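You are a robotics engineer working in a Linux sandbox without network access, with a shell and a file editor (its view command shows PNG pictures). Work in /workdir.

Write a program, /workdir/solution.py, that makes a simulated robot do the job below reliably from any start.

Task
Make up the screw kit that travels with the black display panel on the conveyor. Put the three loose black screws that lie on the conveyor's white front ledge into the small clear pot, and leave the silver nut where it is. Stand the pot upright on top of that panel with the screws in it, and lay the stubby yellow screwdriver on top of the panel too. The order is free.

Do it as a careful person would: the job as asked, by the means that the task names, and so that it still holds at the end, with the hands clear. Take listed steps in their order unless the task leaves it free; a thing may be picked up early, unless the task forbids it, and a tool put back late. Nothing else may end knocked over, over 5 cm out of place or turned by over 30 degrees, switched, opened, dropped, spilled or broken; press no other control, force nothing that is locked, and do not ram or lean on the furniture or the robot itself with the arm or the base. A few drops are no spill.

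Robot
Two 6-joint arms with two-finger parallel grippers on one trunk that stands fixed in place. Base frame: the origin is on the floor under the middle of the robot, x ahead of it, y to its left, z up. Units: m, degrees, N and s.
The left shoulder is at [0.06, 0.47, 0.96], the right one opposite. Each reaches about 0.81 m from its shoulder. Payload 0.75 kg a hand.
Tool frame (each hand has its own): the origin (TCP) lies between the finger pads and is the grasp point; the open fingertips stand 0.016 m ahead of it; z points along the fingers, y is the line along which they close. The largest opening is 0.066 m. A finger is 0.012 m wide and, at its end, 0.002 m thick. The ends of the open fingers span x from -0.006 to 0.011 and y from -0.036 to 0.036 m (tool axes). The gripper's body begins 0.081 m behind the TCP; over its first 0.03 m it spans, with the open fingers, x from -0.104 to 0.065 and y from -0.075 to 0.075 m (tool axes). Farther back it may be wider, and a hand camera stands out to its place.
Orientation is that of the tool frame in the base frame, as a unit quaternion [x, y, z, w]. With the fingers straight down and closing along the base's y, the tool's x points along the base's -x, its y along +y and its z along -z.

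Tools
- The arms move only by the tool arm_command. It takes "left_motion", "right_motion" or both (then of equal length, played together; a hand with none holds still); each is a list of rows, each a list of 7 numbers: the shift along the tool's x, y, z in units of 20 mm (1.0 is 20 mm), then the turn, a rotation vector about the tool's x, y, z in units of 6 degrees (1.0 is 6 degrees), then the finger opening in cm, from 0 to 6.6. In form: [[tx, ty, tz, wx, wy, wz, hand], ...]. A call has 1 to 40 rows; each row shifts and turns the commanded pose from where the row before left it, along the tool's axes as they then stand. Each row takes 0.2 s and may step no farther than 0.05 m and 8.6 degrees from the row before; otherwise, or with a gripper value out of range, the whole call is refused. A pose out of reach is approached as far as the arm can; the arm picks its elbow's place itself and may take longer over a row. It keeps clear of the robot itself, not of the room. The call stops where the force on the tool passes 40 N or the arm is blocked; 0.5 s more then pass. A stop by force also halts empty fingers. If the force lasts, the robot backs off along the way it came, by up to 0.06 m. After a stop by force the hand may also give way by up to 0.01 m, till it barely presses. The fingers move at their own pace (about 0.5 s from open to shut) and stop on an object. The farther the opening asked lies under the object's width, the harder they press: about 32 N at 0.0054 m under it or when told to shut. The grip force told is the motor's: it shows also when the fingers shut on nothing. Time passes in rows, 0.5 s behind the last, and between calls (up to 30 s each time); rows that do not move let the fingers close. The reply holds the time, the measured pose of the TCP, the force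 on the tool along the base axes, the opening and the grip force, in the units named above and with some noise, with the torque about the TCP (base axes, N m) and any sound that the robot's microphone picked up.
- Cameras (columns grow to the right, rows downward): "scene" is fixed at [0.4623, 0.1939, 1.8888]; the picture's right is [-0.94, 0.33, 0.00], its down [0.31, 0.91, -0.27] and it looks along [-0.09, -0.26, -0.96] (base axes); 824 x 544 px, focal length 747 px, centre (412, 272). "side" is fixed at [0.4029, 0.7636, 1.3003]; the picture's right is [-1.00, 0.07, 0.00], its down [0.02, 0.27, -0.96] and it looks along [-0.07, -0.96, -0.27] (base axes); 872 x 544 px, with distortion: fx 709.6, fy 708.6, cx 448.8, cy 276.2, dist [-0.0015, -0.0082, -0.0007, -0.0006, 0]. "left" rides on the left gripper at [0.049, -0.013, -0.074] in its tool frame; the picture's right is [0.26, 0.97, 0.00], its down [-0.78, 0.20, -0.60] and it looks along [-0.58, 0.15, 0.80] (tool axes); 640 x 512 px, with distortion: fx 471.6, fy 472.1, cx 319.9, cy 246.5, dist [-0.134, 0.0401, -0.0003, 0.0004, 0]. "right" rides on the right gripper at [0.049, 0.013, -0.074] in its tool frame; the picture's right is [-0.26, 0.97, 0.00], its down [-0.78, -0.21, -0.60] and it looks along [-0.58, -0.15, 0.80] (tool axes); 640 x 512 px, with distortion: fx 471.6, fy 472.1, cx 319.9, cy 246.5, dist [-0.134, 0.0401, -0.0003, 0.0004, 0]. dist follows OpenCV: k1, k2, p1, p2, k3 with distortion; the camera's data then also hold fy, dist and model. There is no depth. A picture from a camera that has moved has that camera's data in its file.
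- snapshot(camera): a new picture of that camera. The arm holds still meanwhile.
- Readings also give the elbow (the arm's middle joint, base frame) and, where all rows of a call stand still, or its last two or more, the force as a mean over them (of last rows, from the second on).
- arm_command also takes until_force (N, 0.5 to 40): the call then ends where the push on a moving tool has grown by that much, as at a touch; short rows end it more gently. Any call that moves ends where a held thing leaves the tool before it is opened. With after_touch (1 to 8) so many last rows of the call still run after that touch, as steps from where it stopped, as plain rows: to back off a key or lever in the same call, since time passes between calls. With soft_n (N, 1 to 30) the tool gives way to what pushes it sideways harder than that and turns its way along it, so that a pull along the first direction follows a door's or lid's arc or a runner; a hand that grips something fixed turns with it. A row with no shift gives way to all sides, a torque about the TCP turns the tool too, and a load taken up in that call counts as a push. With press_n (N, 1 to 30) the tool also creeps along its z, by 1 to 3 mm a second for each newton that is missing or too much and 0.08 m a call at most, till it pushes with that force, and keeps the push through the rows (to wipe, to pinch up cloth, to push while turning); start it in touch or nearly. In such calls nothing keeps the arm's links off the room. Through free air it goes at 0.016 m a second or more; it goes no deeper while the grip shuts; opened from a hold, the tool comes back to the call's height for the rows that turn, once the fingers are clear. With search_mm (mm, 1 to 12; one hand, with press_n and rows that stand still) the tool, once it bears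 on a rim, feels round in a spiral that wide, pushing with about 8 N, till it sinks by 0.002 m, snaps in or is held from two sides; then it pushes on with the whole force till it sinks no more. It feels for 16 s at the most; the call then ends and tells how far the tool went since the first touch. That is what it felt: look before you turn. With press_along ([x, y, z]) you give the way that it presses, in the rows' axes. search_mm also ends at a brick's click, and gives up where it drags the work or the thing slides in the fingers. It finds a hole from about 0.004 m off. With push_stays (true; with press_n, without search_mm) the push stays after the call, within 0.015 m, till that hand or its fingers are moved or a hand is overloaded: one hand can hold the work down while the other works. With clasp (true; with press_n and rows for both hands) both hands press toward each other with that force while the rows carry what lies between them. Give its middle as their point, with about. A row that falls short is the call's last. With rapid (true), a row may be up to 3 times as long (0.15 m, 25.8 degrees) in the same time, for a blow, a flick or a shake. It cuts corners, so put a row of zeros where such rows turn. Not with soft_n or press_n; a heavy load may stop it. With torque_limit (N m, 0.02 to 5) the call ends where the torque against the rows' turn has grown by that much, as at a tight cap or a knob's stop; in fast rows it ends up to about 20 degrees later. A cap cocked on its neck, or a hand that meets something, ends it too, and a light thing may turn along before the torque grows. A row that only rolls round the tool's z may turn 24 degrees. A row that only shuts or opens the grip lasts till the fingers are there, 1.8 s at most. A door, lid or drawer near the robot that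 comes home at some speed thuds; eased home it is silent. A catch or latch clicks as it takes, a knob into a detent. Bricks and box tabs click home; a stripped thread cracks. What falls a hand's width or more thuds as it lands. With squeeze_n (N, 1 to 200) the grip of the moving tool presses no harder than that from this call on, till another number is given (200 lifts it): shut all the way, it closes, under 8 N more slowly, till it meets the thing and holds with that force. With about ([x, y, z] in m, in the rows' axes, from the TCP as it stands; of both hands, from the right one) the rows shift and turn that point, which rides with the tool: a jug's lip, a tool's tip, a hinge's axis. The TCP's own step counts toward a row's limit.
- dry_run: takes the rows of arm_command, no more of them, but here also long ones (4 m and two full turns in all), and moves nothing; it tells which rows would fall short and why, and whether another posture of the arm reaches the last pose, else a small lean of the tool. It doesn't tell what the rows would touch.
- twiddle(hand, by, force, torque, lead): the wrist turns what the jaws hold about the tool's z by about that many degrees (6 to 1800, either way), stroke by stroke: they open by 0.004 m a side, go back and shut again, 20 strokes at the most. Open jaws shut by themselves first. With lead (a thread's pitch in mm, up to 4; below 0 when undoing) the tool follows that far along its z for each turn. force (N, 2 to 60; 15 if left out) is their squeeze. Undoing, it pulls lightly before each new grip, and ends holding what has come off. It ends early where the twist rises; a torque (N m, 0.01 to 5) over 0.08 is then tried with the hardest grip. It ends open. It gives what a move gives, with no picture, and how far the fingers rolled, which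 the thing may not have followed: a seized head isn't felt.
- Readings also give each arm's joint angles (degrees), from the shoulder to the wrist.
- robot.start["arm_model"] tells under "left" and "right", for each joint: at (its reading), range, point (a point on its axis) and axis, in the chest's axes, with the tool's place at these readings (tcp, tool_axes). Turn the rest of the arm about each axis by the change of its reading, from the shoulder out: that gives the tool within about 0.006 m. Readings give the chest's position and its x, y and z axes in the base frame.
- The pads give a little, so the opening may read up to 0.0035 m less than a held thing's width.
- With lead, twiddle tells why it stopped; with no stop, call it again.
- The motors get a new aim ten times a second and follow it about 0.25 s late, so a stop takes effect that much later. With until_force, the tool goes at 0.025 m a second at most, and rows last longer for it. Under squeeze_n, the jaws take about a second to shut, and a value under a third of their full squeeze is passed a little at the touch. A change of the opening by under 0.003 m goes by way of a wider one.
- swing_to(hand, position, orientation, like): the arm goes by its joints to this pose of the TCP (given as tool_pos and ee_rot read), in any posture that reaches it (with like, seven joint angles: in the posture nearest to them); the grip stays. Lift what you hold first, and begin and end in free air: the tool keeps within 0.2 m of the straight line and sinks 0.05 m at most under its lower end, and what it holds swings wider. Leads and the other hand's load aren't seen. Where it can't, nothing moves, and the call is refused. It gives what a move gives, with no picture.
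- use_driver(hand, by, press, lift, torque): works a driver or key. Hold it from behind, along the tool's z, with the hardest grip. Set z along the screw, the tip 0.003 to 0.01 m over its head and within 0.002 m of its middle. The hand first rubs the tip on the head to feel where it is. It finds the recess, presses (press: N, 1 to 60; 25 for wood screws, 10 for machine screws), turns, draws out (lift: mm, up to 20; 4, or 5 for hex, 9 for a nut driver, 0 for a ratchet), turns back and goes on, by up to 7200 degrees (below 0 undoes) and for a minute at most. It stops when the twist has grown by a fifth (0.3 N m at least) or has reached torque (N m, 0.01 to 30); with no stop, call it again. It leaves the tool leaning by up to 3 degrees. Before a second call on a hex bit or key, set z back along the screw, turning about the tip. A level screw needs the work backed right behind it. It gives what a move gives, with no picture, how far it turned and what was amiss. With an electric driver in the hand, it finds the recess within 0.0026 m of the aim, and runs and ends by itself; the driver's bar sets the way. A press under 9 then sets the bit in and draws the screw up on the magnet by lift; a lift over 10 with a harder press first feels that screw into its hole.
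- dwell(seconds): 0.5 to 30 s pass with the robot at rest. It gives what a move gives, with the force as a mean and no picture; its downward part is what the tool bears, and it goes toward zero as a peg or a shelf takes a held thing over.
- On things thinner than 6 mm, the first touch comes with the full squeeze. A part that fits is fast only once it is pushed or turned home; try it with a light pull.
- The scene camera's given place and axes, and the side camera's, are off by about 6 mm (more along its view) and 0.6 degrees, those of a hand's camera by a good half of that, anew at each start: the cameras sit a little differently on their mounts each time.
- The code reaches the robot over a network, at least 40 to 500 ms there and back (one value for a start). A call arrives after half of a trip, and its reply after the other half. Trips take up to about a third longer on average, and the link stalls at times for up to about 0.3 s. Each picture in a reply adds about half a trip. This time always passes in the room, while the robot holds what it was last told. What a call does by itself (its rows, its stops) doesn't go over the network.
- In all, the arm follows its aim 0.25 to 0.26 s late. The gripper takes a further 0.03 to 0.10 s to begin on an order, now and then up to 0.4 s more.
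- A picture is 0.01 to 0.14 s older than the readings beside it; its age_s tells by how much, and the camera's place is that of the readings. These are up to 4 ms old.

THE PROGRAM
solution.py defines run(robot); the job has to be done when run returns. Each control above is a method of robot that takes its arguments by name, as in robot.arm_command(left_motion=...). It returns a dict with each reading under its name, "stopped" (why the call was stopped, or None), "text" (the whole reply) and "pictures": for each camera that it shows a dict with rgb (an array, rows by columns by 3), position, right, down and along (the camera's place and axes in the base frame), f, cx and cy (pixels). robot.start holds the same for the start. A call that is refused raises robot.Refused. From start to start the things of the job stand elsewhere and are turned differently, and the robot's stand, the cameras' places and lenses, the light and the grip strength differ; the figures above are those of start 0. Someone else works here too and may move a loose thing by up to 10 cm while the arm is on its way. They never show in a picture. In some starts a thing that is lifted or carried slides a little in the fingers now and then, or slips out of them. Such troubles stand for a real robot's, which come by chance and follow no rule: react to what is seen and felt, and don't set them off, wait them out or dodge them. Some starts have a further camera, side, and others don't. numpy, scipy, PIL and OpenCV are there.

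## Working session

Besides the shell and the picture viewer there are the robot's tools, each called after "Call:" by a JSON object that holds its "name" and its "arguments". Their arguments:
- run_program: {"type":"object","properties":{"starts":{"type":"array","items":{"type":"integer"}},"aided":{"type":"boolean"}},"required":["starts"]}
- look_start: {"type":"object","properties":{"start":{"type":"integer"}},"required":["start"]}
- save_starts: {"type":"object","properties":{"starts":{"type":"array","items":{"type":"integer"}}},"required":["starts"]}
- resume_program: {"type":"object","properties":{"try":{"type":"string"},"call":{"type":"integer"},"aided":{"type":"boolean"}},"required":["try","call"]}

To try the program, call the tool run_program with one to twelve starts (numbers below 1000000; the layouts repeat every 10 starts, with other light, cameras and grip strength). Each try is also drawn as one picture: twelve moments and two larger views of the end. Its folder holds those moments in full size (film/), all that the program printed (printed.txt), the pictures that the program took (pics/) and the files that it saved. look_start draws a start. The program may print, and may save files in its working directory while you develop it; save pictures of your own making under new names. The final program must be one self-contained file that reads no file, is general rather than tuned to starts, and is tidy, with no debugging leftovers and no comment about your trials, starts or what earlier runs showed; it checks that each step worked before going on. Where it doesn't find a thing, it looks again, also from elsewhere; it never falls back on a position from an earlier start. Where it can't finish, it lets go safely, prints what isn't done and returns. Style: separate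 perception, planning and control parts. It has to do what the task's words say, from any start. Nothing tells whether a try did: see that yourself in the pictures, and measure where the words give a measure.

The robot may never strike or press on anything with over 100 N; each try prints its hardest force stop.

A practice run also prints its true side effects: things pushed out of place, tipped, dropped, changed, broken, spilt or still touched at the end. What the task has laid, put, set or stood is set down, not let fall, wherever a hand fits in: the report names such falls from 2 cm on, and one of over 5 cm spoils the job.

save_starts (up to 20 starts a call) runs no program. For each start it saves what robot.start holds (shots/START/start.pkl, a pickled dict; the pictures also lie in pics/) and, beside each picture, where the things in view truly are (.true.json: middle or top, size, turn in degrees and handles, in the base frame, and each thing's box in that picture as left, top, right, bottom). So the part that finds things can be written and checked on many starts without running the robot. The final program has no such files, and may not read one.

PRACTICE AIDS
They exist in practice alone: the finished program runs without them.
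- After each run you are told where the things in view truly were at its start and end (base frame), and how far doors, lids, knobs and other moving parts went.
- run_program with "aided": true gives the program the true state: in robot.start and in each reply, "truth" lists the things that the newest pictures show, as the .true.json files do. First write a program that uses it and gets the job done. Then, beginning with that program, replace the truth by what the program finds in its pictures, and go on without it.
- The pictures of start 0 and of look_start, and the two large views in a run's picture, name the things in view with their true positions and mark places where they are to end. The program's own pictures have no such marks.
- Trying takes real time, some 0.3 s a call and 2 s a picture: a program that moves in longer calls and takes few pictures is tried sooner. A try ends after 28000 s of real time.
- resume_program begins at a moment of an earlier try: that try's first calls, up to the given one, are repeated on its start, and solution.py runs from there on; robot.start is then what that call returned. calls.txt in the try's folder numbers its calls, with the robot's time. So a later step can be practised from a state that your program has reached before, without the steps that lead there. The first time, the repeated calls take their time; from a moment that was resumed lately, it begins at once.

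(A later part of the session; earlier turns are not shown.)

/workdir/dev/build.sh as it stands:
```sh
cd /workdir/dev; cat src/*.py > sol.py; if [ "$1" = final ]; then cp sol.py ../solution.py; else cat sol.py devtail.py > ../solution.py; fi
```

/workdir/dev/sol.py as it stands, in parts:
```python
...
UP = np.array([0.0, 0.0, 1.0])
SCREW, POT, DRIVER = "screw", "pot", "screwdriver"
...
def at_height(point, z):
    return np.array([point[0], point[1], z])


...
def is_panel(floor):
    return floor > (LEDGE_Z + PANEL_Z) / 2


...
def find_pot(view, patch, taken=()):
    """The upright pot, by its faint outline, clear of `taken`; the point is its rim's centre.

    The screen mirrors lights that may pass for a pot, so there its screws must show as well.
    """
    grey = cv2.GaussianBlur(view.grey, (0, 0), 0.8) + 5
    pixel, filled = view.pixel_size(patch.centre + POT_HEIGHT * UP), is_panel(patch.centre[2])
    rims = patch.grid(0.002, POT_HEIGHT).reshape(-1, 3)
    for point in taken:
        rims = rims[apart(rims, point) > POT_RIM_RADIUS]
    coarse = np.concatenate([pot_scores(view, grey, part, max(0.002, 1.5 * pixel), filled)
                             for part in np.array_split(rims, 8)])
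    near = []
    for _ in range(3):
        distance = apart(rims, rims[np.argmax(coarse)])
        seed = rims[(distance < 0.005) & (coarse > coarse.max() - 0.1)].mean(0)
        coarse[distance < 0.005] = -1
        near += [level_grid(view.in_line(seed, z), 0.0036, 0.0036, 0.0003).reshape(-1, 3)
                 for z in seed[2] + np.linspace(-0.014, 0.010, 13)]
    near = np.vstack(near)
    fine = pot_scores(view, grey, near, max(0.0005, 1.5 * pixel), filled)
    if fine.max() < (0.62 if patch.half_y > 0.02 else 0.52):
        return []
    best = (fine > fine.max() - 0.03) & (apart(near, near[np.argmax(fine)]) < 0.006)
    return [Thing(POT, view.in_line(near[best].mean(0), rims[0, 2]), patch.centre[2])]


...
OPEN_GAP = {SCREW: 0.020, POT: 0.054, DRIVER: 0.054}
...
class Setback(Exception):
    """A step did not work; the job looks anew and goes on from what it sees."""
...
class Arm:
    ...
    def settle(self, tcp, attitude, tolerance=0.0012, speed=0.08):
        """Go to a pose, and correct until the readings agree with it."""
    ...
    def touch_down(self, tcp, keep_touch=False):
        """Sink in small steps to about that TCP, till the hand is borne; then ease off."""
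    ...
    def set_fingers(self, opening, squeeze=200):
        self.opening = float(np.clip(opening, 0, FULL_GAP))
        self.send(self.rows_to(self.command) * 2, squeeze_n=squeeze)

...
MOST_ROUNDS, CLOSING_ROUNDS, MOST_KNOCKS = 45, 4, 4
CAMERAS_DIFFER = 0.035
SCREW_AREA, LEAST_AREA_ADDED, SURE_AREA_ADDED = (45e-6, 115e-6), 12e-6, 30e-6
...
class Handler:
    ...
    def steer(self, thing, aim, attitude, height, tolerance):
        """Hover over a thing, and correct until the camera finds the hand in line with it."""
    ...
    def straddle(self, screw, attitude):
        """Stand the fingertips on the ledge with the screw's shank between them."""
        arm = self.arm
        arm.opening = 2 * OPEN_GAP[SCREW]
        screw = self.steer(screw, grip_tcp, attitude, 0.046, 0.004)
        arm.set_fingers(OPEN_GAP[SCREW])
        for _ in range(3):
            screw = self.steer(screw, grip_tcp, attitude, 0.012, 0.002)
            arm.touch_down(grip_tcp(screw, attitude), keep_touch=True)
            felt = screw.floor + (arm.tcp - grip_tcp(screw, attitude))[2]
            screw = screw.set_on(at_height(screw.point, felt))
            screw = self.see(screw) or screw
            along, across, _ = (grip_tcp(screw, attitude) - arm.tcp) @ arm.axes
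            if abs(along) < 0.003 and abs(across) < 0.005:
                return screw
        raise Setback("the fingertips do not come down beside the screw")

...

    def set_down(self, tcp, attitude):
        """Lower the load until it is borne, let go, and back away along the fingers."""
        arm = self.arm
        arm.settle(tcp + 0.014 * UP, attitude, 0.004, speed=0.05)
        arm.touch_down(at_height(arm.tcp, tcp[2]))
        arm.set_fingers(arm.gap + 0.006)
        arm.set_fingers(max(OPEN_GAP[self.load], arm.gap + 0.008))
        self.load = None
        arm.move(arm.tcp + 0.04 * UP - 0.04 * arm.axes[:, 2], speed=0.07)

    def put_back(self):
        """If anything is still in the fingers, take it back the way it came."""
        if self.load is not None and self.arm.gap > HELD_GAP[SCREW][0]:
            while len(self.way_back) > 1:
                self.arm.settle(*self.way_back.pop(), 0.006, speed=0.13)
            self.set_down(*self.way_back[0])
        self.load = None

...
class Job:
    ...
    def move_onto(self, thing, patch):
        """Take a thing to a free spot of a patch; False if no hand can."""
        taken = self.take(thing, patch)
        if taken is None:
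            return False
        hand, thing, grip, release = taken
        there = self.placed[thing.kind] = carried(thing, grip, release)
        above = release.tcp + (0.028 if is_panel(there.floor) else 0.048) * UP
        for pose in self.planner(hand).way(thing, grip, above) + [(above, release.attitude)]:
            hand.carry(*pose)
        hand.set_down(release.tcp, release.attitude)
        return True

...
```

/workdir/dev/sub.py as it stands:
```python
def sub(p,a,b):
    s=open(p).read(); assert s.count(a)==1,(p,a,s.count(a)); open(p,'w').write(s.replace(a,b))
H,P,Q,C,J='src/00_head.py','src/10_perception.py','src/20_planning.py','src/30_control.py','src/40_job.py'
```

```bash
cd /workdir/dev; cp -r src src_bak7; cat > ed1.py <<'E'
from sub import *
sub(J,'''        arm.set_fingers(OPEN_GAP[SCREW])
        for _ in range(3):
            screw = self.steer(screw, grip_tcp, attitude, 0.012, 0.002)
''','''        for _ in range(3):
            arm.opening = 1.4 * OPEN_GAP[SCREW]
            screw = self.steer(screw, grip_tcp, attitude, 0.012, 0.002)
            arm.opening = OPEN_GAP[SCREW]
''')
sub(J,'CAMERAS_DIFFER = 0.035','CAMERAS_DIFFER = 0.045')
sub(J,'''    def set_down(self, tcp, attitude):
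        """Lower the load until it is borne, let go, and back away along the fingers."""
        arm = self.arm
        arm.settle(tcp + 0.014 * UP, attitude, 0.004, speed=0.05)
        arm.touch_down(at_height(arm.tcp, tcp[2]))
        arm.set_fingers(arm.gap + 0.006)
''','''    def lower(self, tcp, attitude):
        """Lower the load until it is borne; False if that is too high for the bare surface."""
        self.arm.settle(tcp + 0.014 * UP, attitude, 0.004, speed=0.05)
        self.arm.touch_down(at_height(self.arm.tcp, tcp[2]))
        return self.arm.tcp[2] < tcp[2] + 0.01

    def let_go(self):
        """Open gently, and back away along the fingers."""
        arm = self.arm
        arm.set_fingers(arm.gap + 0.006)
''')
sub(J,'''            self.set_down(*self.way_back[0])
''','''            self.lower(*self.way_back[0])
            self.let_go()
''')
sub(J,'''        hand.set_down(release.tcp, release.attitude)
''','''        if not hand.lower(release.tcp, release.attitude):
            raise Setback(f"something lies where the {thing.kind} is to go")
        hand.let_go()
''')
sub(J,'(0.028 if is_panel(there.floor) else 0.048)','(0.036 if is_panel(there.floor) else 0.048)')
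E
python3 ed1.py && sh build.sh; grep -n -B12 -A6 "Setback" ../runs/026_start162/trace.txt | cut -c1-200 | sed -n 1,45p
```

```text
50-~  r t=109.7 to [ 0.3074 -0.0709  0.9632] by [-31.7  11.1 -24.6] err [ 1.3 -0.3  1.7] F [1.2 1.9 6.4] gap 0.0401
51-#  pic 9 right
52-> see (right) -> screw[ 0.3116 -0.0721  0.9035]@9/f0.9000 
53-~  r t=112.0 to [ 0.3083 -0.0748  0.9632] by [ 1.  -5.1 -1.5] err [-2.1  0.6 -6.2] F [ 4.8 13.3  1.8] gap 0.0401
54-~  r t=113.5 to [ 0.3083 -0.0748  0.9632] by [ 2.1 -0.6  6.2] err [-0.7 -0.8 -2.7] F [-0.7 -0.6 -7.4] gap 0.0401
55-#  pic 10 right
56-> see (right) -> screw[ 0.3121 -0.0723  0.9035]@8/f0.9000 
57-~    set_fingers tcp [ 0.3081 -0.0754  0.9614] F [ 0.7  2.5 -5.1] gap 0.0201
58-~  r t=117.7 to [ 0.3088 -0.075   0.9292] by [  0.7   0.4 -32.2] err [ 1.1 -0.1  3.1] F [0.3 1.7 6.2] gap 0.0201
59-~  r t=119.3 to [ 0.3088 -0.075   0.9292] by [-1.1  0.1 -3.1] err [ 0.5 -0.2 -1.3] F [1.  1.  5.7] gap 0.0201
60-#  pic 11 right
61-> see (right) -> None 
62:Setback: the screw is not seen where it was
63-~  r t=121.9 to [ 0.3082 -0.074   0.9694] by [ 0.   0.  41.4] err [ 1.8  0.3 -1.9] F [ 0.1 -0.7 -8.2] gap 0.0201
64-~  r t=124.3 to [ 0.2868 -0.1105  1.1   ] by [-23.2 -36.8 132.5] err [-0.8 -0.   1. ] F [ 1.3  0.  -7.8] gap 0.0201
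65-~  r t=128.2 to [ 0.2601 -0.47    1.1   ] by [ -25.9 -359.5   -1. ] err [-4.1  1.4  4.6] F [9.8 2.  5.5] gap 0.0656
66-#  pic 12 scene
67-> map_scene () -> None (screwdriver[0.5161 0.232  1.0375]@-162/f1.0210, pot[ 0.3441 -0.0258  0.93  ]@0/f0.9000, screw[0.3133 0.1335 0.9035]@170/f0.9000, screw[ 0.3333 -0.074   0.9035]@12/f0.9000, s
68-> choose_hand (.) -> (left, ([0.36 att[-12.  12.   0.] [0.3304 0.0606 0.9162]], [1.04 att[ 0. 16. -8.] [ 0.3394 -0.0246  0.9375]])) 
--
126-> see (right) -> screw[ 0.3121 -0.0715  0.9035]@8/f0.9000 
127-~  r t=214.4 to [ 0.3104 -0.0739  0.9634] by [ 2.9 -5.   4.7] err [ 3.6 -1.3 -5.6] F [ 1.4  3.6 -1.8] gap 0.0394
128-~  r t=216.0 to [ 0.3104 -0.0739  0.9634] by [-3.6  1.3  5.6] err [ 0.3 -0.1 -3.6] F [-0.8 -2.9 -6.9] gap 0.0394
129-#  pic 24 right
130-> see (right) -> screw[ 0.3118 -0.071   0.9035]@8/f0.9000 
131-~    set_fingers tcp [ 0.3105 -0.0734  0.9607] F [-0.1  0.1 -5.3] gap 0.0197
132-~  r t=220.1 to [ 0.3101 -0.0733  0.9294] by [ -0.4   0.1 -31.3] err [0.9 1.8 6.3] F [1.2 1.5 5.9] gap 0.0197
133-~  r t=221.7 to [ 0.3101 -0.0733  0.9294] by [-0.9 -1.8 -6.3] err [-1.3 -1.4 -1.9] F [2.2 2.1 4.3] gap 0.0197
134-~  r t=223.2 to [ 0.3101 -0.0733  0.9294] by [1.3 1.4 1.9] err [ 0.4 -1.7  0.5] F [ -7.3 -11.8  -2.7] gap 0.0197
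135-~  r t=224.8 to [ 0.3101 -0.0733  0.9294] by [-0.4  1.7 -0.5] err [0.7 0.4 1.1] F [ -5.7 -12.   -1. ] gap 0.0197
136-#  pic 25 right
137-> see (right) -> None 
138:Setback: the screw is not seen where it was
139-~  r t=227.4 to [ 0.3098 -0.0715  0.9701] by [ 0.   0.  39.5] err [-0.3 -0.2 -4.6] F [ 0.2  1.  -7.5] gap 0.0197
140-~  r t=229.8 to [ 0.286  -0.1092  1.1   ] by [-23.5 -37.5 134.5] err [-1.8 -1.1  0.2] F [ 0.4  0.9 -8. ] gap 0.0197
141-~  r t=233.7 to [ 0.2601 -0.47    1.1   ] by [ -24.1 -359.7   -0.2] err [-3.6  1.   4.5] F [7.1 1.6 2.4] gap 0.066
142-#  pic 26 scene
143-> map_scene () -> None (screwdriver[0.5161 0.232  1.0375]@-163/f1.0210, pot[ 0.3437 -0.0263  0.93  ]@0/f0.9000, screw[0.3132 0.1335 0.9035]@170/f0.9000, screw[ 0.3333 -0.074   0.9035]@12/f0.9000)
144-> choose_hand (.) -> (left, ([0.11 att[350.   0.   0.] [0.3073 0.1345 0.916 ]], [1.03 att[330.  20.   0.] [ 0.3391 -0.0236  0.9372]])) 
--
194-~  r t=312.6 to [ 0.3066 -0.0692  0.9632] by [-36.9   9.5 -31. ] err [  1.8   0.1 -11.5] F [ 8.8 15.1  0.6] gap 0.0398
195-~  r t=314.2 to [ 0.3066 -0.0692  0.9632] by [-1.8 -0.1 11.5] err [-0.9  0.6 -0.8] F [ 1.2  0.9 -9.1] gap 0.0398
196-#  pic 36 right
197-> see (right) -> screw[ 0.3116 -0.0725  0.9035]@9/f0.9000 
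198-~  r t=316.5 to [ 0.3084 -0.0752  0.9632] by [ 3.6 -7.9  0.1] err [ 1.5 -0.8 -0.5] F [ 7.  16.1  0.6] gap 0.0398
```

Call:
{"name": "run_program", "arguments": {"starts": [162,161,160,152,170,171,172,173,174,175,176,177]}}

```text
start 162: the program ran to its end; ended at 347 s after 186 calls; force stops 0; side effects: none; picture: runs/027_start162/film.png
truly, at the start (base frame, m): black screw middle [0.323, -0.078, 0.903], turned -90.0 degrees; small pot middle [0.332, -0.027, 0.915], turned -175.0 degrees; black screw middle [0.323, 0.058, 0.903], turned -90.0 degrees; black screw middle [0.303, 0.132, 0.903], turned -90.0 degrees; display panel middle [0.512, 0.069, 1.011], turned -90.0 degrees; stubby screwdriver middle [0.306, 0.263, 0.916], turned -148.0 degrees; front panel screw middle [0.442, 0.024, 1.022], turned to 1440.0 degrees (shut 0.0, open 1440.0); conveyor roller middle [0.391, -0.456, 0.881], turned to -0.0 degrees (shut 0.0, open 360.0); conveyor roller middle [0.391, -0.506, 0.881], turned to -0.0 degrees (shut 0.0, open 360.0); conveyor roller middle [0.391, -0.405, 0.881], turned to 0.0 degrees (shut 0.0, open 360.0); conveyor roller middle [0.391, -0.557, 0.881], turned to -0.0 degrees (shut 0.0, open 360.0); conveyor roller middle [0.391, 0.205, 0.881], turned to 0.0 degrees (shut 0.0, open 360.0); conveyor roller middle [0.391, 0.256, 0.881], turned to 0.0 degrees (shut 0.0, open 360.0); conveyor roller middle [0.391, 0.154, 0.881], turned to 0.0 degrees (shut 0.0, open 360.0); conveyor roller middle [0.391, -0.354, 0.881], turned to 0.0 degrees (shut 0.0, open 360.0); steel nut middle [0.313, 0.37, 0.903], turned -90.0 degrees
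truly, at the end (base frame, m): black screw middle [0.487, 0.121, 1.028], turned 121.0 degrees; small pot middle [0.484, 0.125, 1.035], turned -159.0 degrees; black screw middle [0.484, 0.124, 1.031], turned -111.0 degrees; black screw middle [0.484, 0.131, 1.029], turned 153.0 degrees; display panel middle [0.512, 0.069, 1.011], turned -90.0 degrees; stubby screwdriver middle [0.485, 0.222, 1.036], turned -165.0 degrees; steel nut middle [0.313, 0.37, 0.903], turned -90.0 degrees; conveyor roller middle [0.391, 0.459, 0.881], turned to 0.0 degrees (shut 0.0, open 360.0); conveyor roller middle [0.391, -0.456, 0.881], turned to -0.0 degrees (shut 0.0, open 360.0); conveyor roller middle [0.391, -0.506, 0.881], turned to -0.0 degrees (shut 0.0, open 360.0); conveyor roller middle [0.391, 0.51, 0.881], turned to 0.0 degrees (shut 0.0, open 360.0); conveyor roller middle [0.391, 0.408, 0.881], turned to 0.0 degrees (shut 0.0, open 360.0); conveyor roller middle [0.391, -0.405, 0.881], turned to 0.0 degrees (shut 0.0, open 360.0); conveyor roller middle [0.391, -0.557, 0.881], turned to -0.0 degrees (shut 0.0, open 360.0); conveyor roller middle [0.391, 0.56, 0.881], turned to 0.0 degrees (shut 0.0, open 360.0); conveyor roller middle [0.391, 0.357, 0.881], turned to 0.0 degrees (shut 0.0, open 360.0)
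truly, parts that move: front panel screw turns from 0 (shut) to 1440 (open) degrees: 1440 at the start, 1440 to 1440 on the way, 1440 at the end; conveyor roller turns from 0 (shut) to 360 (open) degrees: -0 at the start, -0 to -0 on the way, -0 at the end; conveyor roller turns from 0 (shut) to 360 (open) degrees: -0 at the start, -0 to -0 on the way, -0 at the end; conveyor roller turns from 0 (shut) to 360 (open) degrees: 0 at the start, 0 to 0 on the way, 0 at the end; conveyor roller turns from 0 (shut) to 360 (open) degrees: -0 at the start, -0 to -0 on the way, -0 at the end; conveyor roller turns from 0 (shut) to 360 (open) degrees: 0 at the start, 0 to 0 on the way, -0 at the end; conveyor roller turns from 0 (shut) to 360 (open) degrees: 0 at the start, 0 to 0 on the way, 0 at the end; conveyor roller turns from 0 (shut) to 360 (open) degrees: 0 at the start, -0.1 to 0 on the way, -0.1 at the end
Done: the pot with the screws and the screwdriver are on the panel

start 161: the program ran to its end; ended at 322 s after 180 calls; force stops 0; side effects: none; picture: runs/027_start161/film.png
truly, at the start (base frame, m): black screw middle [0.323, -0.128, 0.903], turned -90.0 degrees; small pot middle [0.321, -0.043, 0.915], turned -31.0 degrees; black screw middle [0.323, 0.008, 0.903], turned -90.0 degrees; black screw middle [0.303, 0.082, 0.903], turned -90.0 degrees; display panel middle [0.512, 0.019, 1.011], turned -90.0 degrees; stubby screwdriver middle [0.31, 0.206, 0.916], turned 14.0 degrees; front panel screw middle [0.442, -0.026, 1.022], turned to 1440.0 degrees (shut 0.0, open 1440.0); conveyor roller middle [0.391, -0.099, 0.881], turned to 0.0 degrees (shut 0.0, open 360.0); conveyor roller middle [0.391, 0.104, 0.881], turned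 to 0.0 degrees (shut 0.0, open 360.0); conveyor roller middle [0.391, 0.155, 0.881], turned to 0.0 degrees (shut 0.0, open 360.0); conveyor roller middle [0.391, -0.048, 0.881], turned to 0.0 degrees (shut 0.0, open 360.0); conveyor roller middle [0.391, -0.15, 0.881], turned to 0.0 degrees (shut 0.0, open 360.0); conveyor roller middle [0.391, 0.053, 0.881], turned to 0.0 degrees (shut 0.0, open 360.0); conveyor roller middle [0.391, 0.206, 0.881], turned to 0.0 degrees (shut 0.0, open 360.0); conveyor roller middle [0.391, 0.002, 0.881], turned to 0.0 degrees (shut 0.0, open 360.0); conveyor roller middle [0.391, -0.201, 0.881], turned to 0.0 degrees (shut 0.0, open 360.0)
truly, at the end (base frame, m): black screw middle [0.485, 0.096, 1.032], turned 157.0 degrees; small pot middle [0.486, 0.093, 1.035], turned 4.0 degrees; black screw middle [0.484, 0.094, 1.027], turned 75.0 degrees; black screw middle [0.488, 0.09, 1.028], turned -81.0 degrees; display panel middle [0.512, 0.019, 1.011], turned -90.0 degrees; stubby screwdriver middle [0.492, 0.18, 1.036], turned 2.0 degrees; conveyor roller middle [0.391, -0.455, 0.881], turned to 0.0 degrees (shut 0.0, open 360.0); steel nut middle [0.313, 0.32, 0.903], turned -90.0 degrees; conveyor roller middle [0.391, -0.506, 0.881], turned to -0.0 degrees (shut 0.0, open 360.0); conveyor roller middle [0.391, -0.404, 0.881], turned to 0.0 degrees (shut 0.0, open 360.0); conveyor roller middle [0.391, 0.409, 0.881], turned to 0.0 degrees (shut 0.0, open 360.0); conveyor roller middle [0.391, -0.556, 0.881], turned to -0.0 degrees (shut 0.0, open 360.0); conveyor roller middle [0.391, -0.353, 0.881], turned to 0.0 degrees (shut 0.0, open 360.0); conveyor roller middle [0.391, 0.358, 0.881], turned to 0.0 degrees (shut 0.0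, open 360.0); conveyor roller middle [0.391, -0.607, 0.881], turned to -0.0 degrees (shut 0.0, open 360.0); conveyor roller middle [0.391, -0.302, 0.881], turned to 0.0 degrees (shut 0.0, open 360.0)
truly, parts that move: front panel screw turns from 0 (shut) to 1440 (open) degrees: 1440 at the start, 1440 to 1440 on the way, 1440 at the end; conveyor roller turns from 0 (shut) to 360 (open) degrees: 0 at the start, 0 to 0 on the way, 0 at the end; conveyor roller turns from 0 (shut) to 360 (open) degrees: 0 at the start, 0 to 0 on the way, 0 at the end; conveyor roller turns from 0 (shut) to 360 (open) degrees: 0 at the start, 0 to 0 on the way, 0 at the end; conveyor roller turns from 0 (shut) to 360 (open) degrees: 0 at the start, 0 to 0 on the way, 0 at the end; conveyor roller turns from 0 (shut) to 360 (open) degrees: 0 at the start, 0 to 0 on the way, 0 at the end; conveyor roller turns from 0 (shut) to 360 (open) degrees: 0 at the start, 0 to 0 on the way, 0 at the end; conveyor roller turns from 0 (shut) to 360 (open) degrees: 0 at the start, 0 to 0 on the way, 0 at the end
Done: the pot with the screws and the screwdriver are on the panel

start 160: the program ran to its end; ended at 328 s after 190 calls; force stops 0; side effects: none; picture: runs/027_start160/film.png
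truly, at the start (base frame, m): black screw middle [0.373, -0.178, 0.903], turned -90.0 degrees; small pot middle [0.349, -0.094, 0.915], turned -158.0 degrees; black screw middle [0.373, -0.042, 0.903], turned -90.0 degrees; black screw middle [0.353, 0.032, 0.903], turned -90.0 degrees; display panel middle [0.562, -0.031, 1.011], turned -90.0 degrees; stubby screwdriver middle [0.357, 0.163, 0.916], turned -148.0 degrees; front panel screw middle [0.492, -0.076, 1.022], turned to 1440.0 degrees (shut 0.0, open 1440.0); conveyor roller middle [0.441, -0.2, 0.881], turned to 0.0 degrees (shut 0.0, open 360.0); conveyor roller middle [0.441, -0.149, 0.881], turned to 0.0 degrees (shut 0.0, open 360.0); conveyor roller middle [0.441, -0.251, 0.881], turned to 0.0 degrees (shut 0.0, open 360.0); conveyor roller middle [0.441, -0.098, 0.881], turned to 0.0 degrees (shut 0.0, open 360.0); conveyor roller middle [0.441, 0.105, 0.881], turned to 0.0 degrees (shut 0.0, open 360.0); conveyor roller middle [0.441, 0.054, 0.881], turned to 0.0 degrees (shut 0.0, open 360.0); steel nut middle [0.363, 0.27, 0.903], turned -90.0 degrees; conveyor roller middle [0.441, 0.156, 0.881], turned to 0.0 degrees (shut 0.0, open 360.0); conveyor roller middle [0.441, -0.302, 0.881], turned to 0.0 degrees (shut 0.0, open 360.0)
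truly, at the end (base frame, m): black screw middle [0.549, 0.068, 1.028], turned 142.0 degrees; small pot middle [0.546, 0.071, 1.035], turned -138.0 degrees; black screw middle [0.54, 0.07, 1.034], turned -137.0 degrees; black screw middle [0.547, 0.074, 1.03], turned 8.0 degrees; display panel middle [0.562, -0.031, 1.011], turned -90.0 degrees; stubby screwdriver middle [0.546, 0.143, 1.036], turned 170.0 degrees; conveyor roller middle [0.441, -0.454, 0.881], turned to 0.0 degrees (shut 0.0, open 360.0); conveyor roller middle [0.441, -0.505, 0.881], turned to 0.0 degrees (shut 0.0, open 360.0); conveyor roller middle [0.441, -0.403, 0.881], turned to 0.0 degrees (shut 0.0, open 360.0); steel nut middle [0.363, 0.27, 0.903], turned -90.0 degrees; conveyor roller middle [0.441, -0.352, 0.881], turned to 0.0 degrees (shut 0.0, open 360.0); conveyor roller middle [0.441, 0.613, 0.881], turned to 0.0 degrees (shut 0.0, open 360.0); conveyor roller middle [0.441, -0.302, 0.881], turned to 0.0 degrees (shut 0.0, open 360.0); conveyor roller middle [0.441, 0.308, 0.881], turned to 0.0 degrees (shut 0.0, open 360.0); conveyor roller middle [0.441, 0.664, 0.881], turned to 0.0 degrees (shut 0.0, open 360.0); start button middle [0.269, 0.76, 0.896], slid to -0.0 (shut 0.0, open 0.003)
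truly, parts that move: front panel screw turns from 0 (shut) to 1440 (open) degrees: 1440 at the start, 1440 to 1440 on the way, 1440 at the end; conveyor roller turns from 0 (shut) to 360 (open) degrees: 0 at the start, -0.1 to 0 on the way, -0.1 at the end; conveyor roller turns from 0 (shut) to 360 (open) degrees: 0 at the start, -0.1 to 0 on the way, -0.1 at the end; conveyor roller turns from 0 (shut) to 360 (open) degrees: 0 at the start, 0 to 0 on the way, 0 at the end; conveyor roller turns from 0 (shut) to 360 (open) degrees: 0 at the start, -0.2 to 0 on the way, -0.2 at the end; conveyor roller turns from 0 (shut) to 360 (open) degrees: 0 at the start, -0.1 to 0 on the way, -0.1 at the end; conveyor roller turns from 0 (shut) to 360 (open) degrees: 0 at the start, -0.2 to 0 on the way, -0.2 at the end; conveyor roller turns from 0 (shut) to 360 (open) degrees: 0 at the start, 0 to 0 on the way, 0 at the end
Done: the pot with the screws and the screwdriver are on the panel

start 152: the program ran to its end; ended at 437 s after 232 calls; force stops 0; side effects: none; picture: runs/027_start152/film.png
truly, at the start (base frame, m): black screw middle [0.323, -0.078, 0.903], turned -90.0 degrees; small pot middle [0.332, -0.027, 0.915], turned -175.0 degrees; black screw middle [0.323, 0.058, 0.903], turned -90.0 degrees; black screw middle [0.303, 0.132, 0.903], turned -90.0 degrees; display panel middle [0.512, 0.069, 1.011], turned -90.0 degrees; stubby screwdriver middle [0.306, 0.263, 0.916], turned -148.0 degrees; front panel screw middle [0.442, 0.024, 1.022], turned to 1440.0 degrees (shut 0.0, open 1440.0); conveyor roller middle [0.391, -0.456, 0.881], turned to -0.0 degrees (shut 0.0, open 360.0); conveyor roller middle [0.391, -0.506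, 0.881], turned to -0.0 degrees (shut 0.0, open 360.0); conveyor roller middle [0.391, -0.405, 0.881], turned to 0.0 degrees (shut 0.0, open 360.0); conveyor roller middle [0.391, -0.557, 0.881], turned to -0.0 degrees (shut 0.0, open 360.0); conveyor roller middle [0.391, -0.354, 0.881], turned to 0.0 degrees (shut 0.0, open 360.0); conveyor roller middle [0.391, -0.608, 0.881], turned to -0.0 degrees (shut 0.0, open 360.0); conveyor roller middle [0.391, 0.154, 0.881], turned to 0.0 degrees (shut 0.0, open 360.0); conveyor roller middle [0.391, 0.103, 0.881], turned to 0.0 degrees (shut 0.0, open 360.0); conveyor roller middle [0.391, 0.205, 0.881], turned to 0.0 degrees (shut 0.0, open 360.0)
truly, at the end (base frame, m): black screw middle [0.486, 0.124, 1.032], turned -67.0 degrees; small pot middle [0.488, 0.125, 1.035], turned -140.0 degrees; black screw middle [0.488, 0.13, 1.027], turned -57.0 degrees; black screw middle [0.489, 0.122, 1.027], turned -66.0 degrees; display panel middle [0.512, 0.069, 1.011], turned -90.0 degrees; stubby screwdriver middle [0.559, 0.213, 1.036], turned -161.0 degrees; steel nut middle [0.313, 0.37, 0.903], turned -90.0 degrees; conveyor roller middle [0.391, 0.459, 0.881], turned to 0.0 degrees (shut 0.0, open 360.0); conveyor roller middle [0.391, -0.456, 0.881], turned to -0.0 degrees (shut 0.0, open 360.0); conveyor roller middle [0.391, -0.506, 0.881], turned to -0.0 degrees (shut 0.0, open 360.0); conveyor roller middle [0.391, 0.51, 0.881], turned to 0.0 degrees (shut 0.0, open 360.0); conveyor roller middle [0.391, 0.408, 0.881], turned to 0.0 degrees (shut 0.0, open 360.0); conveyor roller middle [0.391, -0.405, 0.881], turned to 0.0 degrees (shut 0.0, open 360.0); conveyor roller middle [0.391, -0.557, 0.881], turned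 to -0.0 degrees (shut 0.0, open 360.0); conveyor roller middle [0.391, 0.357, 0.881], turned to 0.0 degrees (shut 0.0, open 360.0); conveyor roller middle [0.391, -0.354, 0.881], turned to 0.0 degrees (shut 0.0, open 360.0)
truly, parts that move: front panel screw turns from 0 (shut) to 1440 (open) degrees: 1440 at the start, 1440 to 1440 on the way, 1440 at the end; conveyor roller turns from 0 (shut) to 360 (open) degrees: -0 at the start, -0 to -0 on the way, -0 at the end; conveyor roller turns from 0 (shut) to 360 (open) degrees: -0 at the start, -0 to -0 on the way, -0 at the end; conveyor roller turns from 0 (shut) to 360 (open) degrees: 0 at the start, 0 to 0 on the way, 0 at the end; conveyor roller turns from 0 (shut) to 360 (open) degrees: -0 at the start, -0 to -0 on the way, -0 at the end; conveyor roller turns from 0 (shut) to 360 (open) degrees: 0 at the start, 0 to 0 on the way, 0 at the end; conveyor roller turns from 0 (shut) to 360 (open) degrees: -0 at the start, -0 to -0 on the way, -0 at the end; conveyor roller turns from 0 (shut) to 360 (open) degrees: 0 at the start, -0.1 to 0 on the way, -0.1 at the end
Not done: the screwdriver is not on the panel

start 170: the program ran to its end; ended at 399 s after 247 calls; force stops 0; side effects: none; picture: runs/027_start170/film.png
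truly, at the start (base frame, m): black screw middle [0.373, -0.178, 0.903], turned -90.0 degrees; small pot middle [0.349, -0.094, 0.915], turned -158.0 degrees; black screw middle [0.373, -0.042, 0.903], turned -90.0 degrees; black screw middle [0.353, 0.032, 0.903], turned -90.0 degrees; display panel middle [0.562, -0.031, 1.011], turned -90.0 degrees; stubby screwdriver middle [0.357, 0.163, 0.916], turned -149.0 degrees; front panel screw middle [0.492, -0.076, 1.022], turned to 1440.0 degrees (shut 0.0, open 1440.0); conveyor roller middle [0.441, 0.46, 0.881], turned to 0.0 degrees (shut 0.0, open 360.0); conveyor roller middle [0.441, 0.511, 0.881], turned to 0.0 degrees (shut 0.0, open 360.0); conveyor roller middle [0.441, 0.41, 0.881], turned to 0.0 degrees (shut 0.0, open 360.0); conveyor roller middle [0.441, 0.562, 0.881], turned to 0.0 degrees (shut 0.0, open 360.0); conveyor roller middle [0.441, -0.098, 0.881], turned to 0.0 degrees (shut 0.0, open 360.0); conveyor roller middle [0.441, -0.149, 0.881], turned to 0.0 degrees (shut 0.0, open 360.0); conveyor roller middle [0.441, 0.359, 0.881], turned to 0.0 degrees (shut 0.0, open 360.0); steel nut middle [0.363, 0.27, 0.903], turned -90.0 degrees; conveyor roller middle [0.441, -0.048, 0.881], turned to 0.0 degrees (shut 0.0, open 360.0)
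truly, at the end (base frame, m): black screw middle [0.543, 0.051, 1.031], turned 134.0 degrees; small pot middle [0.543, 0.054, 1.035], turned -126.0 degrees; black screw middle [0.541, 0.053, 1.027], turned 78.0 degrees; black screw middle [0.543, 0.059, 1.028], turned -90.0 degrees; display panel middle [0.562, -0.032, 1.011], turned -90.0 degrees; stubby screwdriver middle [0.532, 0.139, 1.036], turned 173.0 degrees; conveyor roller middle [0.441, -0.454, 0.881], turned to 0.0 degrees (shut 0.0, open 360.0); conveyor roller middle [0.441, -0.505, 0.881], turned to 0.0 degrees (shut 0.0, open 360.0); conveyor roller middle [0.441, -0.403, 0.881], turned to 0.0 degrees (shut 0.0, open 360.0); conveyor roller middle [0.441, -0.556, 0.881], turned to -0.0 degrees (shut 0.0, open 360.0); steel nut middle [0.363, 0.27, 0.903], turned -90.0 degrees; conveyor roller middle [0.441, -0.352, 0.881], turned to 0.0 degrees (shut 0.0, open 360.0); conveyor roller middle [0.441, 0.359, 0.881], turned to 0.0 degrees (shut 0.0, open 360.0); conveyor roller middle [0.441, -0.606, 0.881], turned to -0.0 degrees (shut 0.0, open 360.0); conveyor roller middle [0.441, -0.302, 0.881], turned to 0.0 degrees (shut 0.0, open 360.0); conveyor roller middle [0.441, 0.308, 0.881], turned to 0.0 degrees (shut 0.0, open 360.0)
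truly, parts that move: front panel screw turns from 0 (shut) to 1440 (open) degrees: 1440 at the start, 1440 to 1440 on the way, 1440 at the end; conveyor roller turns from 0 (shut) to 360 (open) degrees: 0 at the start, 0 to 0 on the way, 0 at the end; conveyor roller turns from 0 (shut) to 360 (open) degrees: 0 at the start, 0 to 0 on the way, 0 at the end; conveyor roller turns from 0 (shut) to 360 (open) degrees: 0 at the start, 0 to 0 on the way, 0 at the end; conveyor roller turns from 0 (shut) to 360 (open) degrees: 0 at the start, 0 to 0 on the way, 0 at the end; conveyor roller turns from 0 (shut) to 360 (open) degrees: 0 at the start, 0 to 3.8 on the way, 3.7 at the end; conveyor roller turns from 0 (shut) to 360 (open) degrees: 0 at the start, 0 to 3.8 on the way, 3.7 at the end; conveyor roller turns from 0 (shut) to 360 (open) degrees: 0 at the start, 0 to 0 on the way, 0 at the end
Setback: the left arm was stopped in row 4 (left hand): the held thing left the tool; the commanded pose is now the measured one
Done: the pot with the screws and the screwdriver are on the panel

start 171: the program ran to its end; ended at 319 s after 207 calls; force stops 0; side effects: none; picture: runs/027_start171/film.png
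truly, at the start (base frame, m): black screw middle [0.323, -0.128, 0.903], turned -90.0 degrees; small pot middle [0.321, -0.043, 0.915], turned -31.0 degrees; black screw middle [0.323, 0.008, 0.903], turned -90.0 degrees; black screw middle [0.303, 0.082, 0.903], turned -90.0 degrees; display panel middle [0.512, 0.019, 1.011], turned -90.0 degrees; stubby screwdriver middle [0.31, 0.206, 0.916], turned 14.0 degrees; front panel screw middle [0.442, -0.026, 1.022], turned to 1440.0 degrees (shut 0.0, open 1440.0); conveyor roller middle [0.391, 0.104, 0.881], turned to 0.0 degrees (shut 0.0, open 360.0); conveyor roller middle [0.391, -0.099, 0.881], turned to 0.0 degrees (shut 0.0, open 360.0); conveyor roller middle [0.391, 0.155, 0.881], turned to 0.0 degrees (shut 0.0, open 360.0); conveyor roller middle [0.391, -0.048, 0.881], turned to 0.0 degrees (shut 0.0, open 360.0); conveyor roller middle [0.391, -0.15, 0.881], turned to 0.0 degrees (shut 0.0, open 360.0); conveyor roller middle [0.391, 0.053, 0.881], turned to 0.0 degrees (shut 0.0, open 360.0); conveyor roller middle [0.391, 0.206, 0.881], turned to 0.0 degrees (shut 0.0, open 360.0); conveyor roller middle [0.391, 0.002, 0.881], turned to 0.0 degrees (shut 0.0, open 360.0); conveyor roller middle [0.391, -0.201, 0.881], turned to 0.0 degrees (shut 0.0, open 360.0)
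truly, at the end (base frame, m): black screw middle [0.484, 0.094, 1.027], turned -73.0 degrees; small pot middle [0.486, 0.091, 1.035], turned 0.0 degrees; black screw middle [0.488, 0.09, 1.036], turned -90.0 degrees; black screw middle [0.488, 0.091, 1.031], turned -149.0 degrees; display panel middle [0.512, 0.019, 1.011], turned -90.0 degrees; stubby screwdriver middle [0.495, 0.174, 1.036], turned -1.0 degrees; conveyor roller middle [0.391, -0.455, 0.881], turned to 0.0 degrees (shut 0.0, open 360.0); steel nut middle [0.313, 0.32, 0.903], turned -90.0 degrees; conveyor roller middle [0.391, -0.506, 0.881], turned to -0.0 degrees (shut 0.0, open 360.0); conveyor roller middle [0.391, -0.404, 0.881], turned to 0.0 degrees (shut 0.0, open 360.0); conveyor roller middle [0.391, 0.409, 0.881], turned to 0.0 degrees (shut 0.0, open 360.0); conveyor roller middle [0.391, -0.556, 0.881], turned to -0.0 degrees (shut 0.0, open 360.0); conveyor roller middle [0.391, -0.353, 0.881], turned to 0.0 degrees (shut 0.0, open 360.0); conveyor roller middle [0.391, 0.358, 0.881], turned to 0.0 degrees (shut 0.0, open 360.0); conveyor roller middle [0.391, -0.607, 0.881], turned to -0.0 degrees (shut 0.0, open 360.0); conveyor roller middle [0.391, -0.302, 0.881], turned to 0.0 degrees (shut 0.0, open 360.0)
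truly, parts that move: front panel screw turns from 0 (shut) to 1440 (open) degrees: 1440 at the start, 1440 to 1440 on the way, 1440 at the end; conveyor roller turns from 0 (shut) to 360 (open) degrees: 0 at the start, -0.1 to 0 on the way, -0.1 at the end; conveyor roller turns from 0 (shut) to 360 (open) degrees: 0 at the start, -0.1 to 0 on the way, -0.1 at the end; conveyor roller turns from 0 (shut) to 360 (open) degrees: 0 at the start, 0 to 0 on the way, -0 at the end; conveyor roller turns from 0 (shut) to 360 (open) degrees: 0 at the start, -0.1 to 0 on the way, -0.1 at the end; conveyor roller turns from 0 (shut) to 360 (open) degrees: 0 at the start, 0 to 0 on the way, -0 at the end; conveyor roller turns from 0 (shut) to 360 (open) degrees: 0 at the start, -0.1 to 0 on the way, -0.1 at the end; conveyor roller turns from 0 (shut) to 360 (open) degrees: 0 at the start, 0 to 0 on the way, 0 at the end
Done: the pot with the screws and the screwdriver are on the panel

start 172: the program ran to its end; ended at 273 s after 171 calls; force stops 0; side effects: none; picture: runs/027_start172/film.png
truly, at the start (base frame, m): black screw middle [0.323, -0.078, 0.903], turned -90.0 degrees; small pot middle [0.332, -0.027, 0.915], turned -175.0 degrees; black screw middle [0.323, 0.058, 0.903], turned -90.0 degrees; black screw middle [0.303, 0.132, 0.903], turned -90.0 degrees; display panel middle [0.512, 0.069, 1.011], turned -90.0 degrees; stubby screwdriver middle [0.306, 0.263, 0.916], turned -148.0 degrees; front panel screw middle [0.442, 0.024, 1.022], turned to 1440.0 degrees (shut 0.0, open 1440.0); conveyor roller middle [0.391, -0.456, 0.881], turned to -0.0 degrees (shut 0.0, open 360.0); conveyor roller middle [0.391, -0.506,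 0.881], turned to -0.0 degrees (shut 0.0, open 360.0); conveyor roller middle [0.391, -0.405, 0.881], turned to 0.0 degrees (shut 0.0, open 360.0); conveyor roller middle [0.391, -0.557, 0.881], turned to -0.0 degrees (shut 0.0, open 360.0); conveyor roller middle [0.391, 0.205, 0.881], turned to 0.0 degrees (shut 0.0, open 360.0); conveyor roller middle [0.391, 0.256, 0.881], turned to 0.0 degrees (shut 0.0, open 360.0); conveyor roller middle [0.391, 0.154, 0.881], turned to 0.0 degrees (shut 0.0, open 360.0); conveyor roller middle [0.391, -0.354, 0.881], turned to 0.0 degrees (shut 0.0, open 360.0); steel nut middle [0.313, 0.37, 0.903], turned -90.0 degrees
truly, at the end (base frame, m): black screw middle [0.485, 0.131, 1.027], turned -68.0 degrees; small pot middle [0.487, 0.127, 1.035], turned -142.0 degrees; black screw middle [0.491, 0.122, 1.032], turned -48.0 degrees; black screw middle [0.489, 0.13, 1.031], turned -123.0 degrees; display panel middle [0.512, 0.069, 1.011], turned -90.0 degrees; stubby screwdriver middle [0.486, 0.224, 1.036], turned -166.0 degrees; steel nut middle [0.313, 0.37, 0.903], turned -90.0 degrees; conveyor roller middle [0.391, -0.456, 0.881], turned to -0.0 degrees (shut 0.0, open 360.0); conveyor roller middle [0.391, -0.506, 0.881], turned to -0.0 degrees (shut 0.0, open 360.0); conveyor roller middle [0.391, 0.459, 0.881], turned to 0.0 degrees (shut 0.0, open 360.0); conveyor roller middle [0.391, 0.51, 0.881], turned to 0.0 degrees (shut 0.0, open 360.0); conveyor roller middle [0.391, -0.405, 0.881], turned to 0.0 degrees (shut 0.0, open 360.0); conveyor roller middle [0.391, 0.408, 0.881], turned to 0.0 degrees (shut 0.0, open 360.0); conveyor roller middle [0.391, 0.56, 0.881], turned to 0.0 degrees (shut 0.0, open 360.0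); conveyor roller middle [0.391, 0.357, 0.881], turned to 0.0 degrees (shut 0.0, open 360.0); conveyor roller middle [0.391, 0.611, 0.881], turned to 0.0 degrees (shut 0.0, open 360.0)
truly, parts that move: front panel screw turns from 0 (shut) to 1440 (open) degrees: 1440 at the start, 1440 to 1440 on the way, 1440 at the end; conveyor roller turns from 0 (shut) to 360 (open) degrees: -0 at the start, -0 to -0 on the way, -0 at the end; conveyor roller turns from 0 (shut) to 360 (open) degrees: -0 at the start, -0 to -0 on the way, -0 at the end; conveyor roller turns from 0 (shut) to 360 (open) degrees: 0 at the start, 0 to 0 on the way, 0 at the end; conveyor roller turns from 0 (shut) to 360 (open) degrees: -0 at the start, -0 to -0 on the way, -0 at the end; conveyor roller turns from 0 (shut) to 360 (open) degrees: 0 at the start, 0 to 0 on the way, -0 at the end; conveyor roller turns from 0 (shut) to 360 (open) degrees: 0 at the start, 0 to 0 on the way, 0 at the end; conveyor roller turns from 0 (shut) to 360 (open) degrees: 0 at the start, 0 to 0 on the way, -0 at the end
Done: the pot with the screws and the screwdriver are on the panel

start 173: the program ran to its end; ended at 306 s after 186 calls; force stops 0; side effects: none; picture: runs/027_start173/film.png
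truly, at the start (base frame, m): black screw middle [0.323, -0.128, 0.903], turned -90.0 degrees; small pot middle [0.305, -0.071, 0.915], turned -46.0 degrees; black screw middle [0.323, 0.008, 0.903], turned -90.0 degrees; black screw middle [0.303, 0.082, 0.903], turned -90.0 degrees; display panel middle [0.512, 0.019, 1.011], turned -90.0 degrees; stubby screwdriver middle [0.314, 0.254, 0.916], turned -155.0 degrees; conveyor roller middle [0.391, -0.455, 0.881], turned to 0.0 degrees (shut 0.0, open 360.0); front panel screw middle [0.442, -0.026, 1.022], turned to 1440.0 degrees (shut 0.0, open 1440.0); conveyor roller middle [0.391, -0.506, 0.881], turned to -0.0 degrees (shut 0.0, open 360.0); conveyor roller middle [0.391, -0.404, 0.881], turned to 0.0 degrees (shut 0.0, open 360.0); conveyor roller middle [0.391, -0.556, 0.881], turned to -0.0 degrees (shut 0.0, open 360.0); conveyor roller middle [0.391, -0.353, 0.881], turned to 0.0 degrees (shut 0.0, open 360.0); conveyor roller middle [0.391, -0.607, 0.881], turned to -0.0 degrees (shut 0.0, open 360.0); conveyor roller middle [0.391, 0.155, 0.881], turned to 0.0 degrees (shut 0.0, open 360.0); conveyor roller middle [0.391, 0.104, 0.881], turned to 0.0 degrees (shut 0.0, open 360.0); conveyor roller middle [0.391, 0.206, 0.881], turned to 0.0 degrees (shut 0.0, open 360.0)
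truly, at the end (base frame, m): black screw middle [0.491, 0.094, 1.028], turned -20.0 degrees; small pot middle [0.496, 0.092, 1.035], turned 7.0 degrees; black screw middle [0.499, 0.093, 1.034], turned -43.0 degrees; black screw middle [0.494, 0.094, 1.031], turned -152.0 degrees; display panel middle [0.512, 0.019, 1.011], turned -90.0 degrees; stubby screwdriver middle [0.494, 0.184, 1.036], turned 171.0 degrees; conveyor roller middle [0.391, -0.455, 0.881], turned to 0.0 degrees (shut 0.0, open 360.0); conveyor roller middle [0.391, -0.506, 0.881], turned to -0.0 degrees (shut 0.0, open 360.0); conveyor roller middle [0.391, -0.404, 0.881], turned to 0.0 degrees (shut 0.0, open 360.0); conveyor roller middle [0.391, -0.556, 0.881], turned to -0.0 degrees (shut 0.0, open 360.0); conveyor roller middle [0.391, -0.353, 0.881], turned to 0.0 degrees (shut 0.0, open 360.0); conveyor roller middle [0.391, -0.607, 0.881], turned to -0.0 degrees (shut 0.0, open 360.0); conveyor roller middle [0.391, 0.612, 0.881], turned to 0.0 degrees (shut 0.0, open 360.0); conveyor roller middle [0.391, -0.302, 0.881], turned to 0.0 degrees (shut 0.0, open 360.0); conveyor roller middle [0.391, -0.658, 0.881], turned to -0.0 degrees (shut 0.0, open 360.0); conveyor roller middle [0.391, 0.663, 0.881], turned to 0.0 degrees (shut 0.0, open 360.0)
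truly, parts that move: conveyor roller turns from 0 (shut) to 360 (open) degrees: 0 at the start, 0 to 0 on the way, 0 at the end; front panel screw turns from 0 (shut) to 1440 (open) degrees: 1440 at the start, 1440 to 1440 on the way, 1440 at the end; conveyor roller turns from 0 (shut) to 360 (open) degrees: -0 at the start, -0 to -0 on the way, -0 at the end; conveyor roller turns from 0 (shut) to 360 (open) degrees: 0 at the start, 0 to 0 on the way, 0 at the end; conveyor roller turns from 0 (shut) to 360 (open) degrees: -0 at the start, -0 to -0 on the way, -0 at the end; conveyor roller turns from 0 (shut) to 360 (open) degrees: 0 at the start, 0 to 0 on the way, 0 at the end; conveyor roller turns from 0 (shut) to 360 (open) degrees: -0 at the start, -0 to -0 on the way, -0 at the end; conveyor roller turns from 0 (shut) to 360 (open) degrees: 0 at the start, -1.4 to 0 on the way, -1.4 at the end
Done: the pot with the screws and the screwdriver are on the panel

start 174: the program ran to its end; ended at 313 s after 188 calls; force stops 0; side effects: none; picture: runs/027_start174/film.png
truly, at the start (base frame, m): black screw middle [0.323, -0.128, 0.903], turned -90.0 degrees; small pot middle [0.329, -0.034, 0.915], turned -95.0 degrees; black screw middle [0.323, 0.008, 0.903], turned -90.0 degrees; black screw middle [0.303, 0.082, 0.903], turned -90.0 degrees; display panel middle [0.512, 0.019, 1.011], turned -90.0 degrees; stubby screwdriver middle [0.305, 0.159, 0.916], turned 145.0 degrees; front panel screw middle [0.442, -0.026, 1.022], turned to 1440.0 degrees (shut 0.0, open 1440.0); conveyor roller middle [0.391, -0.455, 0.881], turned to 0.0 degrees (shut 0.0, open 360.0); conveyor roller middle [0.391, -0.506, 0.881], turned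 to -0.0 degrees (shut 0.0, open 360.0); conveyor roller middle [0.391, -0.404, 0.881], turned to 0.0 degrees (shut 0.0, open 360.0); conveyor roller middle [0.391, -0.556, 0.881], turned to -0.0 degrees (shut 0.0, open 360.0); conveyor roller middle [0.391, -0.353, 0.881], turned to 0.0 degrees (shut 0.0, open 360.0); conveyor roller middle [0.391, 0.104, 0.881], turned to 0.0 degrees (shut 0.0, open 360.0); conveyor roller middle [0.391, 0.053, 0.881], turned to 0.0 degrees (shut 0.0, open 360.0); conveyor roller middle [0.391, 0.155, 0.881], turned to 0.0 degrees (shut 0.0, open 360.0); conveyor roller middle [0.391, -0.607, 0.881], turned to -0.0 degrees (shut 0.0, open 360.0)
truly, at the end (base frame, m): black screw middle [0.496, 0.097, 1.027], turned -68.0 degrees; small pot middle [0.493, 0.102, 1.035], turned -61.0 degrees; black screw middle [0.49, 0.103, 1.032], turned 83.0 degrees; black screw middle [0.492, 0.104, 1.027], turned -61.0 degrees; display panel middle [0.512, 0.019, 1.011], turned -90.0 degrees; stubby screwdriver middle [0.511, 0.182, 1.036], turned 174.0 degrees; steel nut middle [0.313, 0.32, 0.903], turned -90.0 degrees; conveyor roller middle [0.391, -0.455, 0.881], turned to 0.0 degrees (shut 0.0, open 360.0); conveyor roller middle [0.391, 0.46, 0.881], turned to 0.0 degrees (shut 0.0, open 360.0); conveyor roller middle [0.391, -0.506, 0.881], turned to -0.0 degrees (shut 0.0, open 360.0); conveyor roller middle [0.391, 0.51, 0.881], turned to 0.0 degrees (shut 0.0, open 360.0); conveyor roller middle [0.391, -0.404, 0.881], turned to 0.0 degrees (shut 0.0, open 360.0); conveyor roller middle [0.391, 0.409, 0.881], turned to 0.0 degrees (shut 0.0, open 360.0); conveyor roller middle [0.391, 0.561, 0.881], turned to 0.0 degrees (shut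 0.0, open 360.0); conveyor roller middle [0.391, 0.358, 0.881], turned to 0.0 degrees (shut 0.0, open 360.0); conveyor roller middle [0.391, -0.353, 0.881], turned to 0.0 degrees (shut 0.0, open 360.0)
truly, parts that move: front panel screw turns from 0 (shut) to 1440 (open) degrees: 1440 at the start, 1440 to 1440 on the way, 1440 at the end; conveyor roller turns from 0 (shut) to 360 (open) degrees: 0 at the start, 0 to 0 on the way, 0 at the end; conveyor roller turns from 0 (shut) to 360 (open) degrees: -0 at the start, -0 to -0 on the way, -0 at the end; conveyor roller turns from 0 (shut) to 360 (open) degrees: 0 at the start, 0 to 0 on the way, 0 at the end; conveyor roller turns from 0 (shut) to 360 (open) degrees: -0 at the start, -0 to -0 on the way, -0 at the end; conveyor roller turns from 0 (shut) to 360 (open) degrees: 0 at the start, 0 to 0 on the way, 0 at the end; conveyor roller turns from 0 (shut) to 360 (open) degrees: 0 at the start, 0 to 0.1 on the way, 0 at the end; conveyor roller turns from 0 (shut) to 360 (open) degrees: 0 at the start, 0 to 0.1 on the way, 0 at the end
Done: the pot with the screws and the screwdriver are on the panel

start 175: the program ran to its end; ended at 294 s after 177 calls; force stops 0; side effects: none; picture: runs/027_start175/film.png
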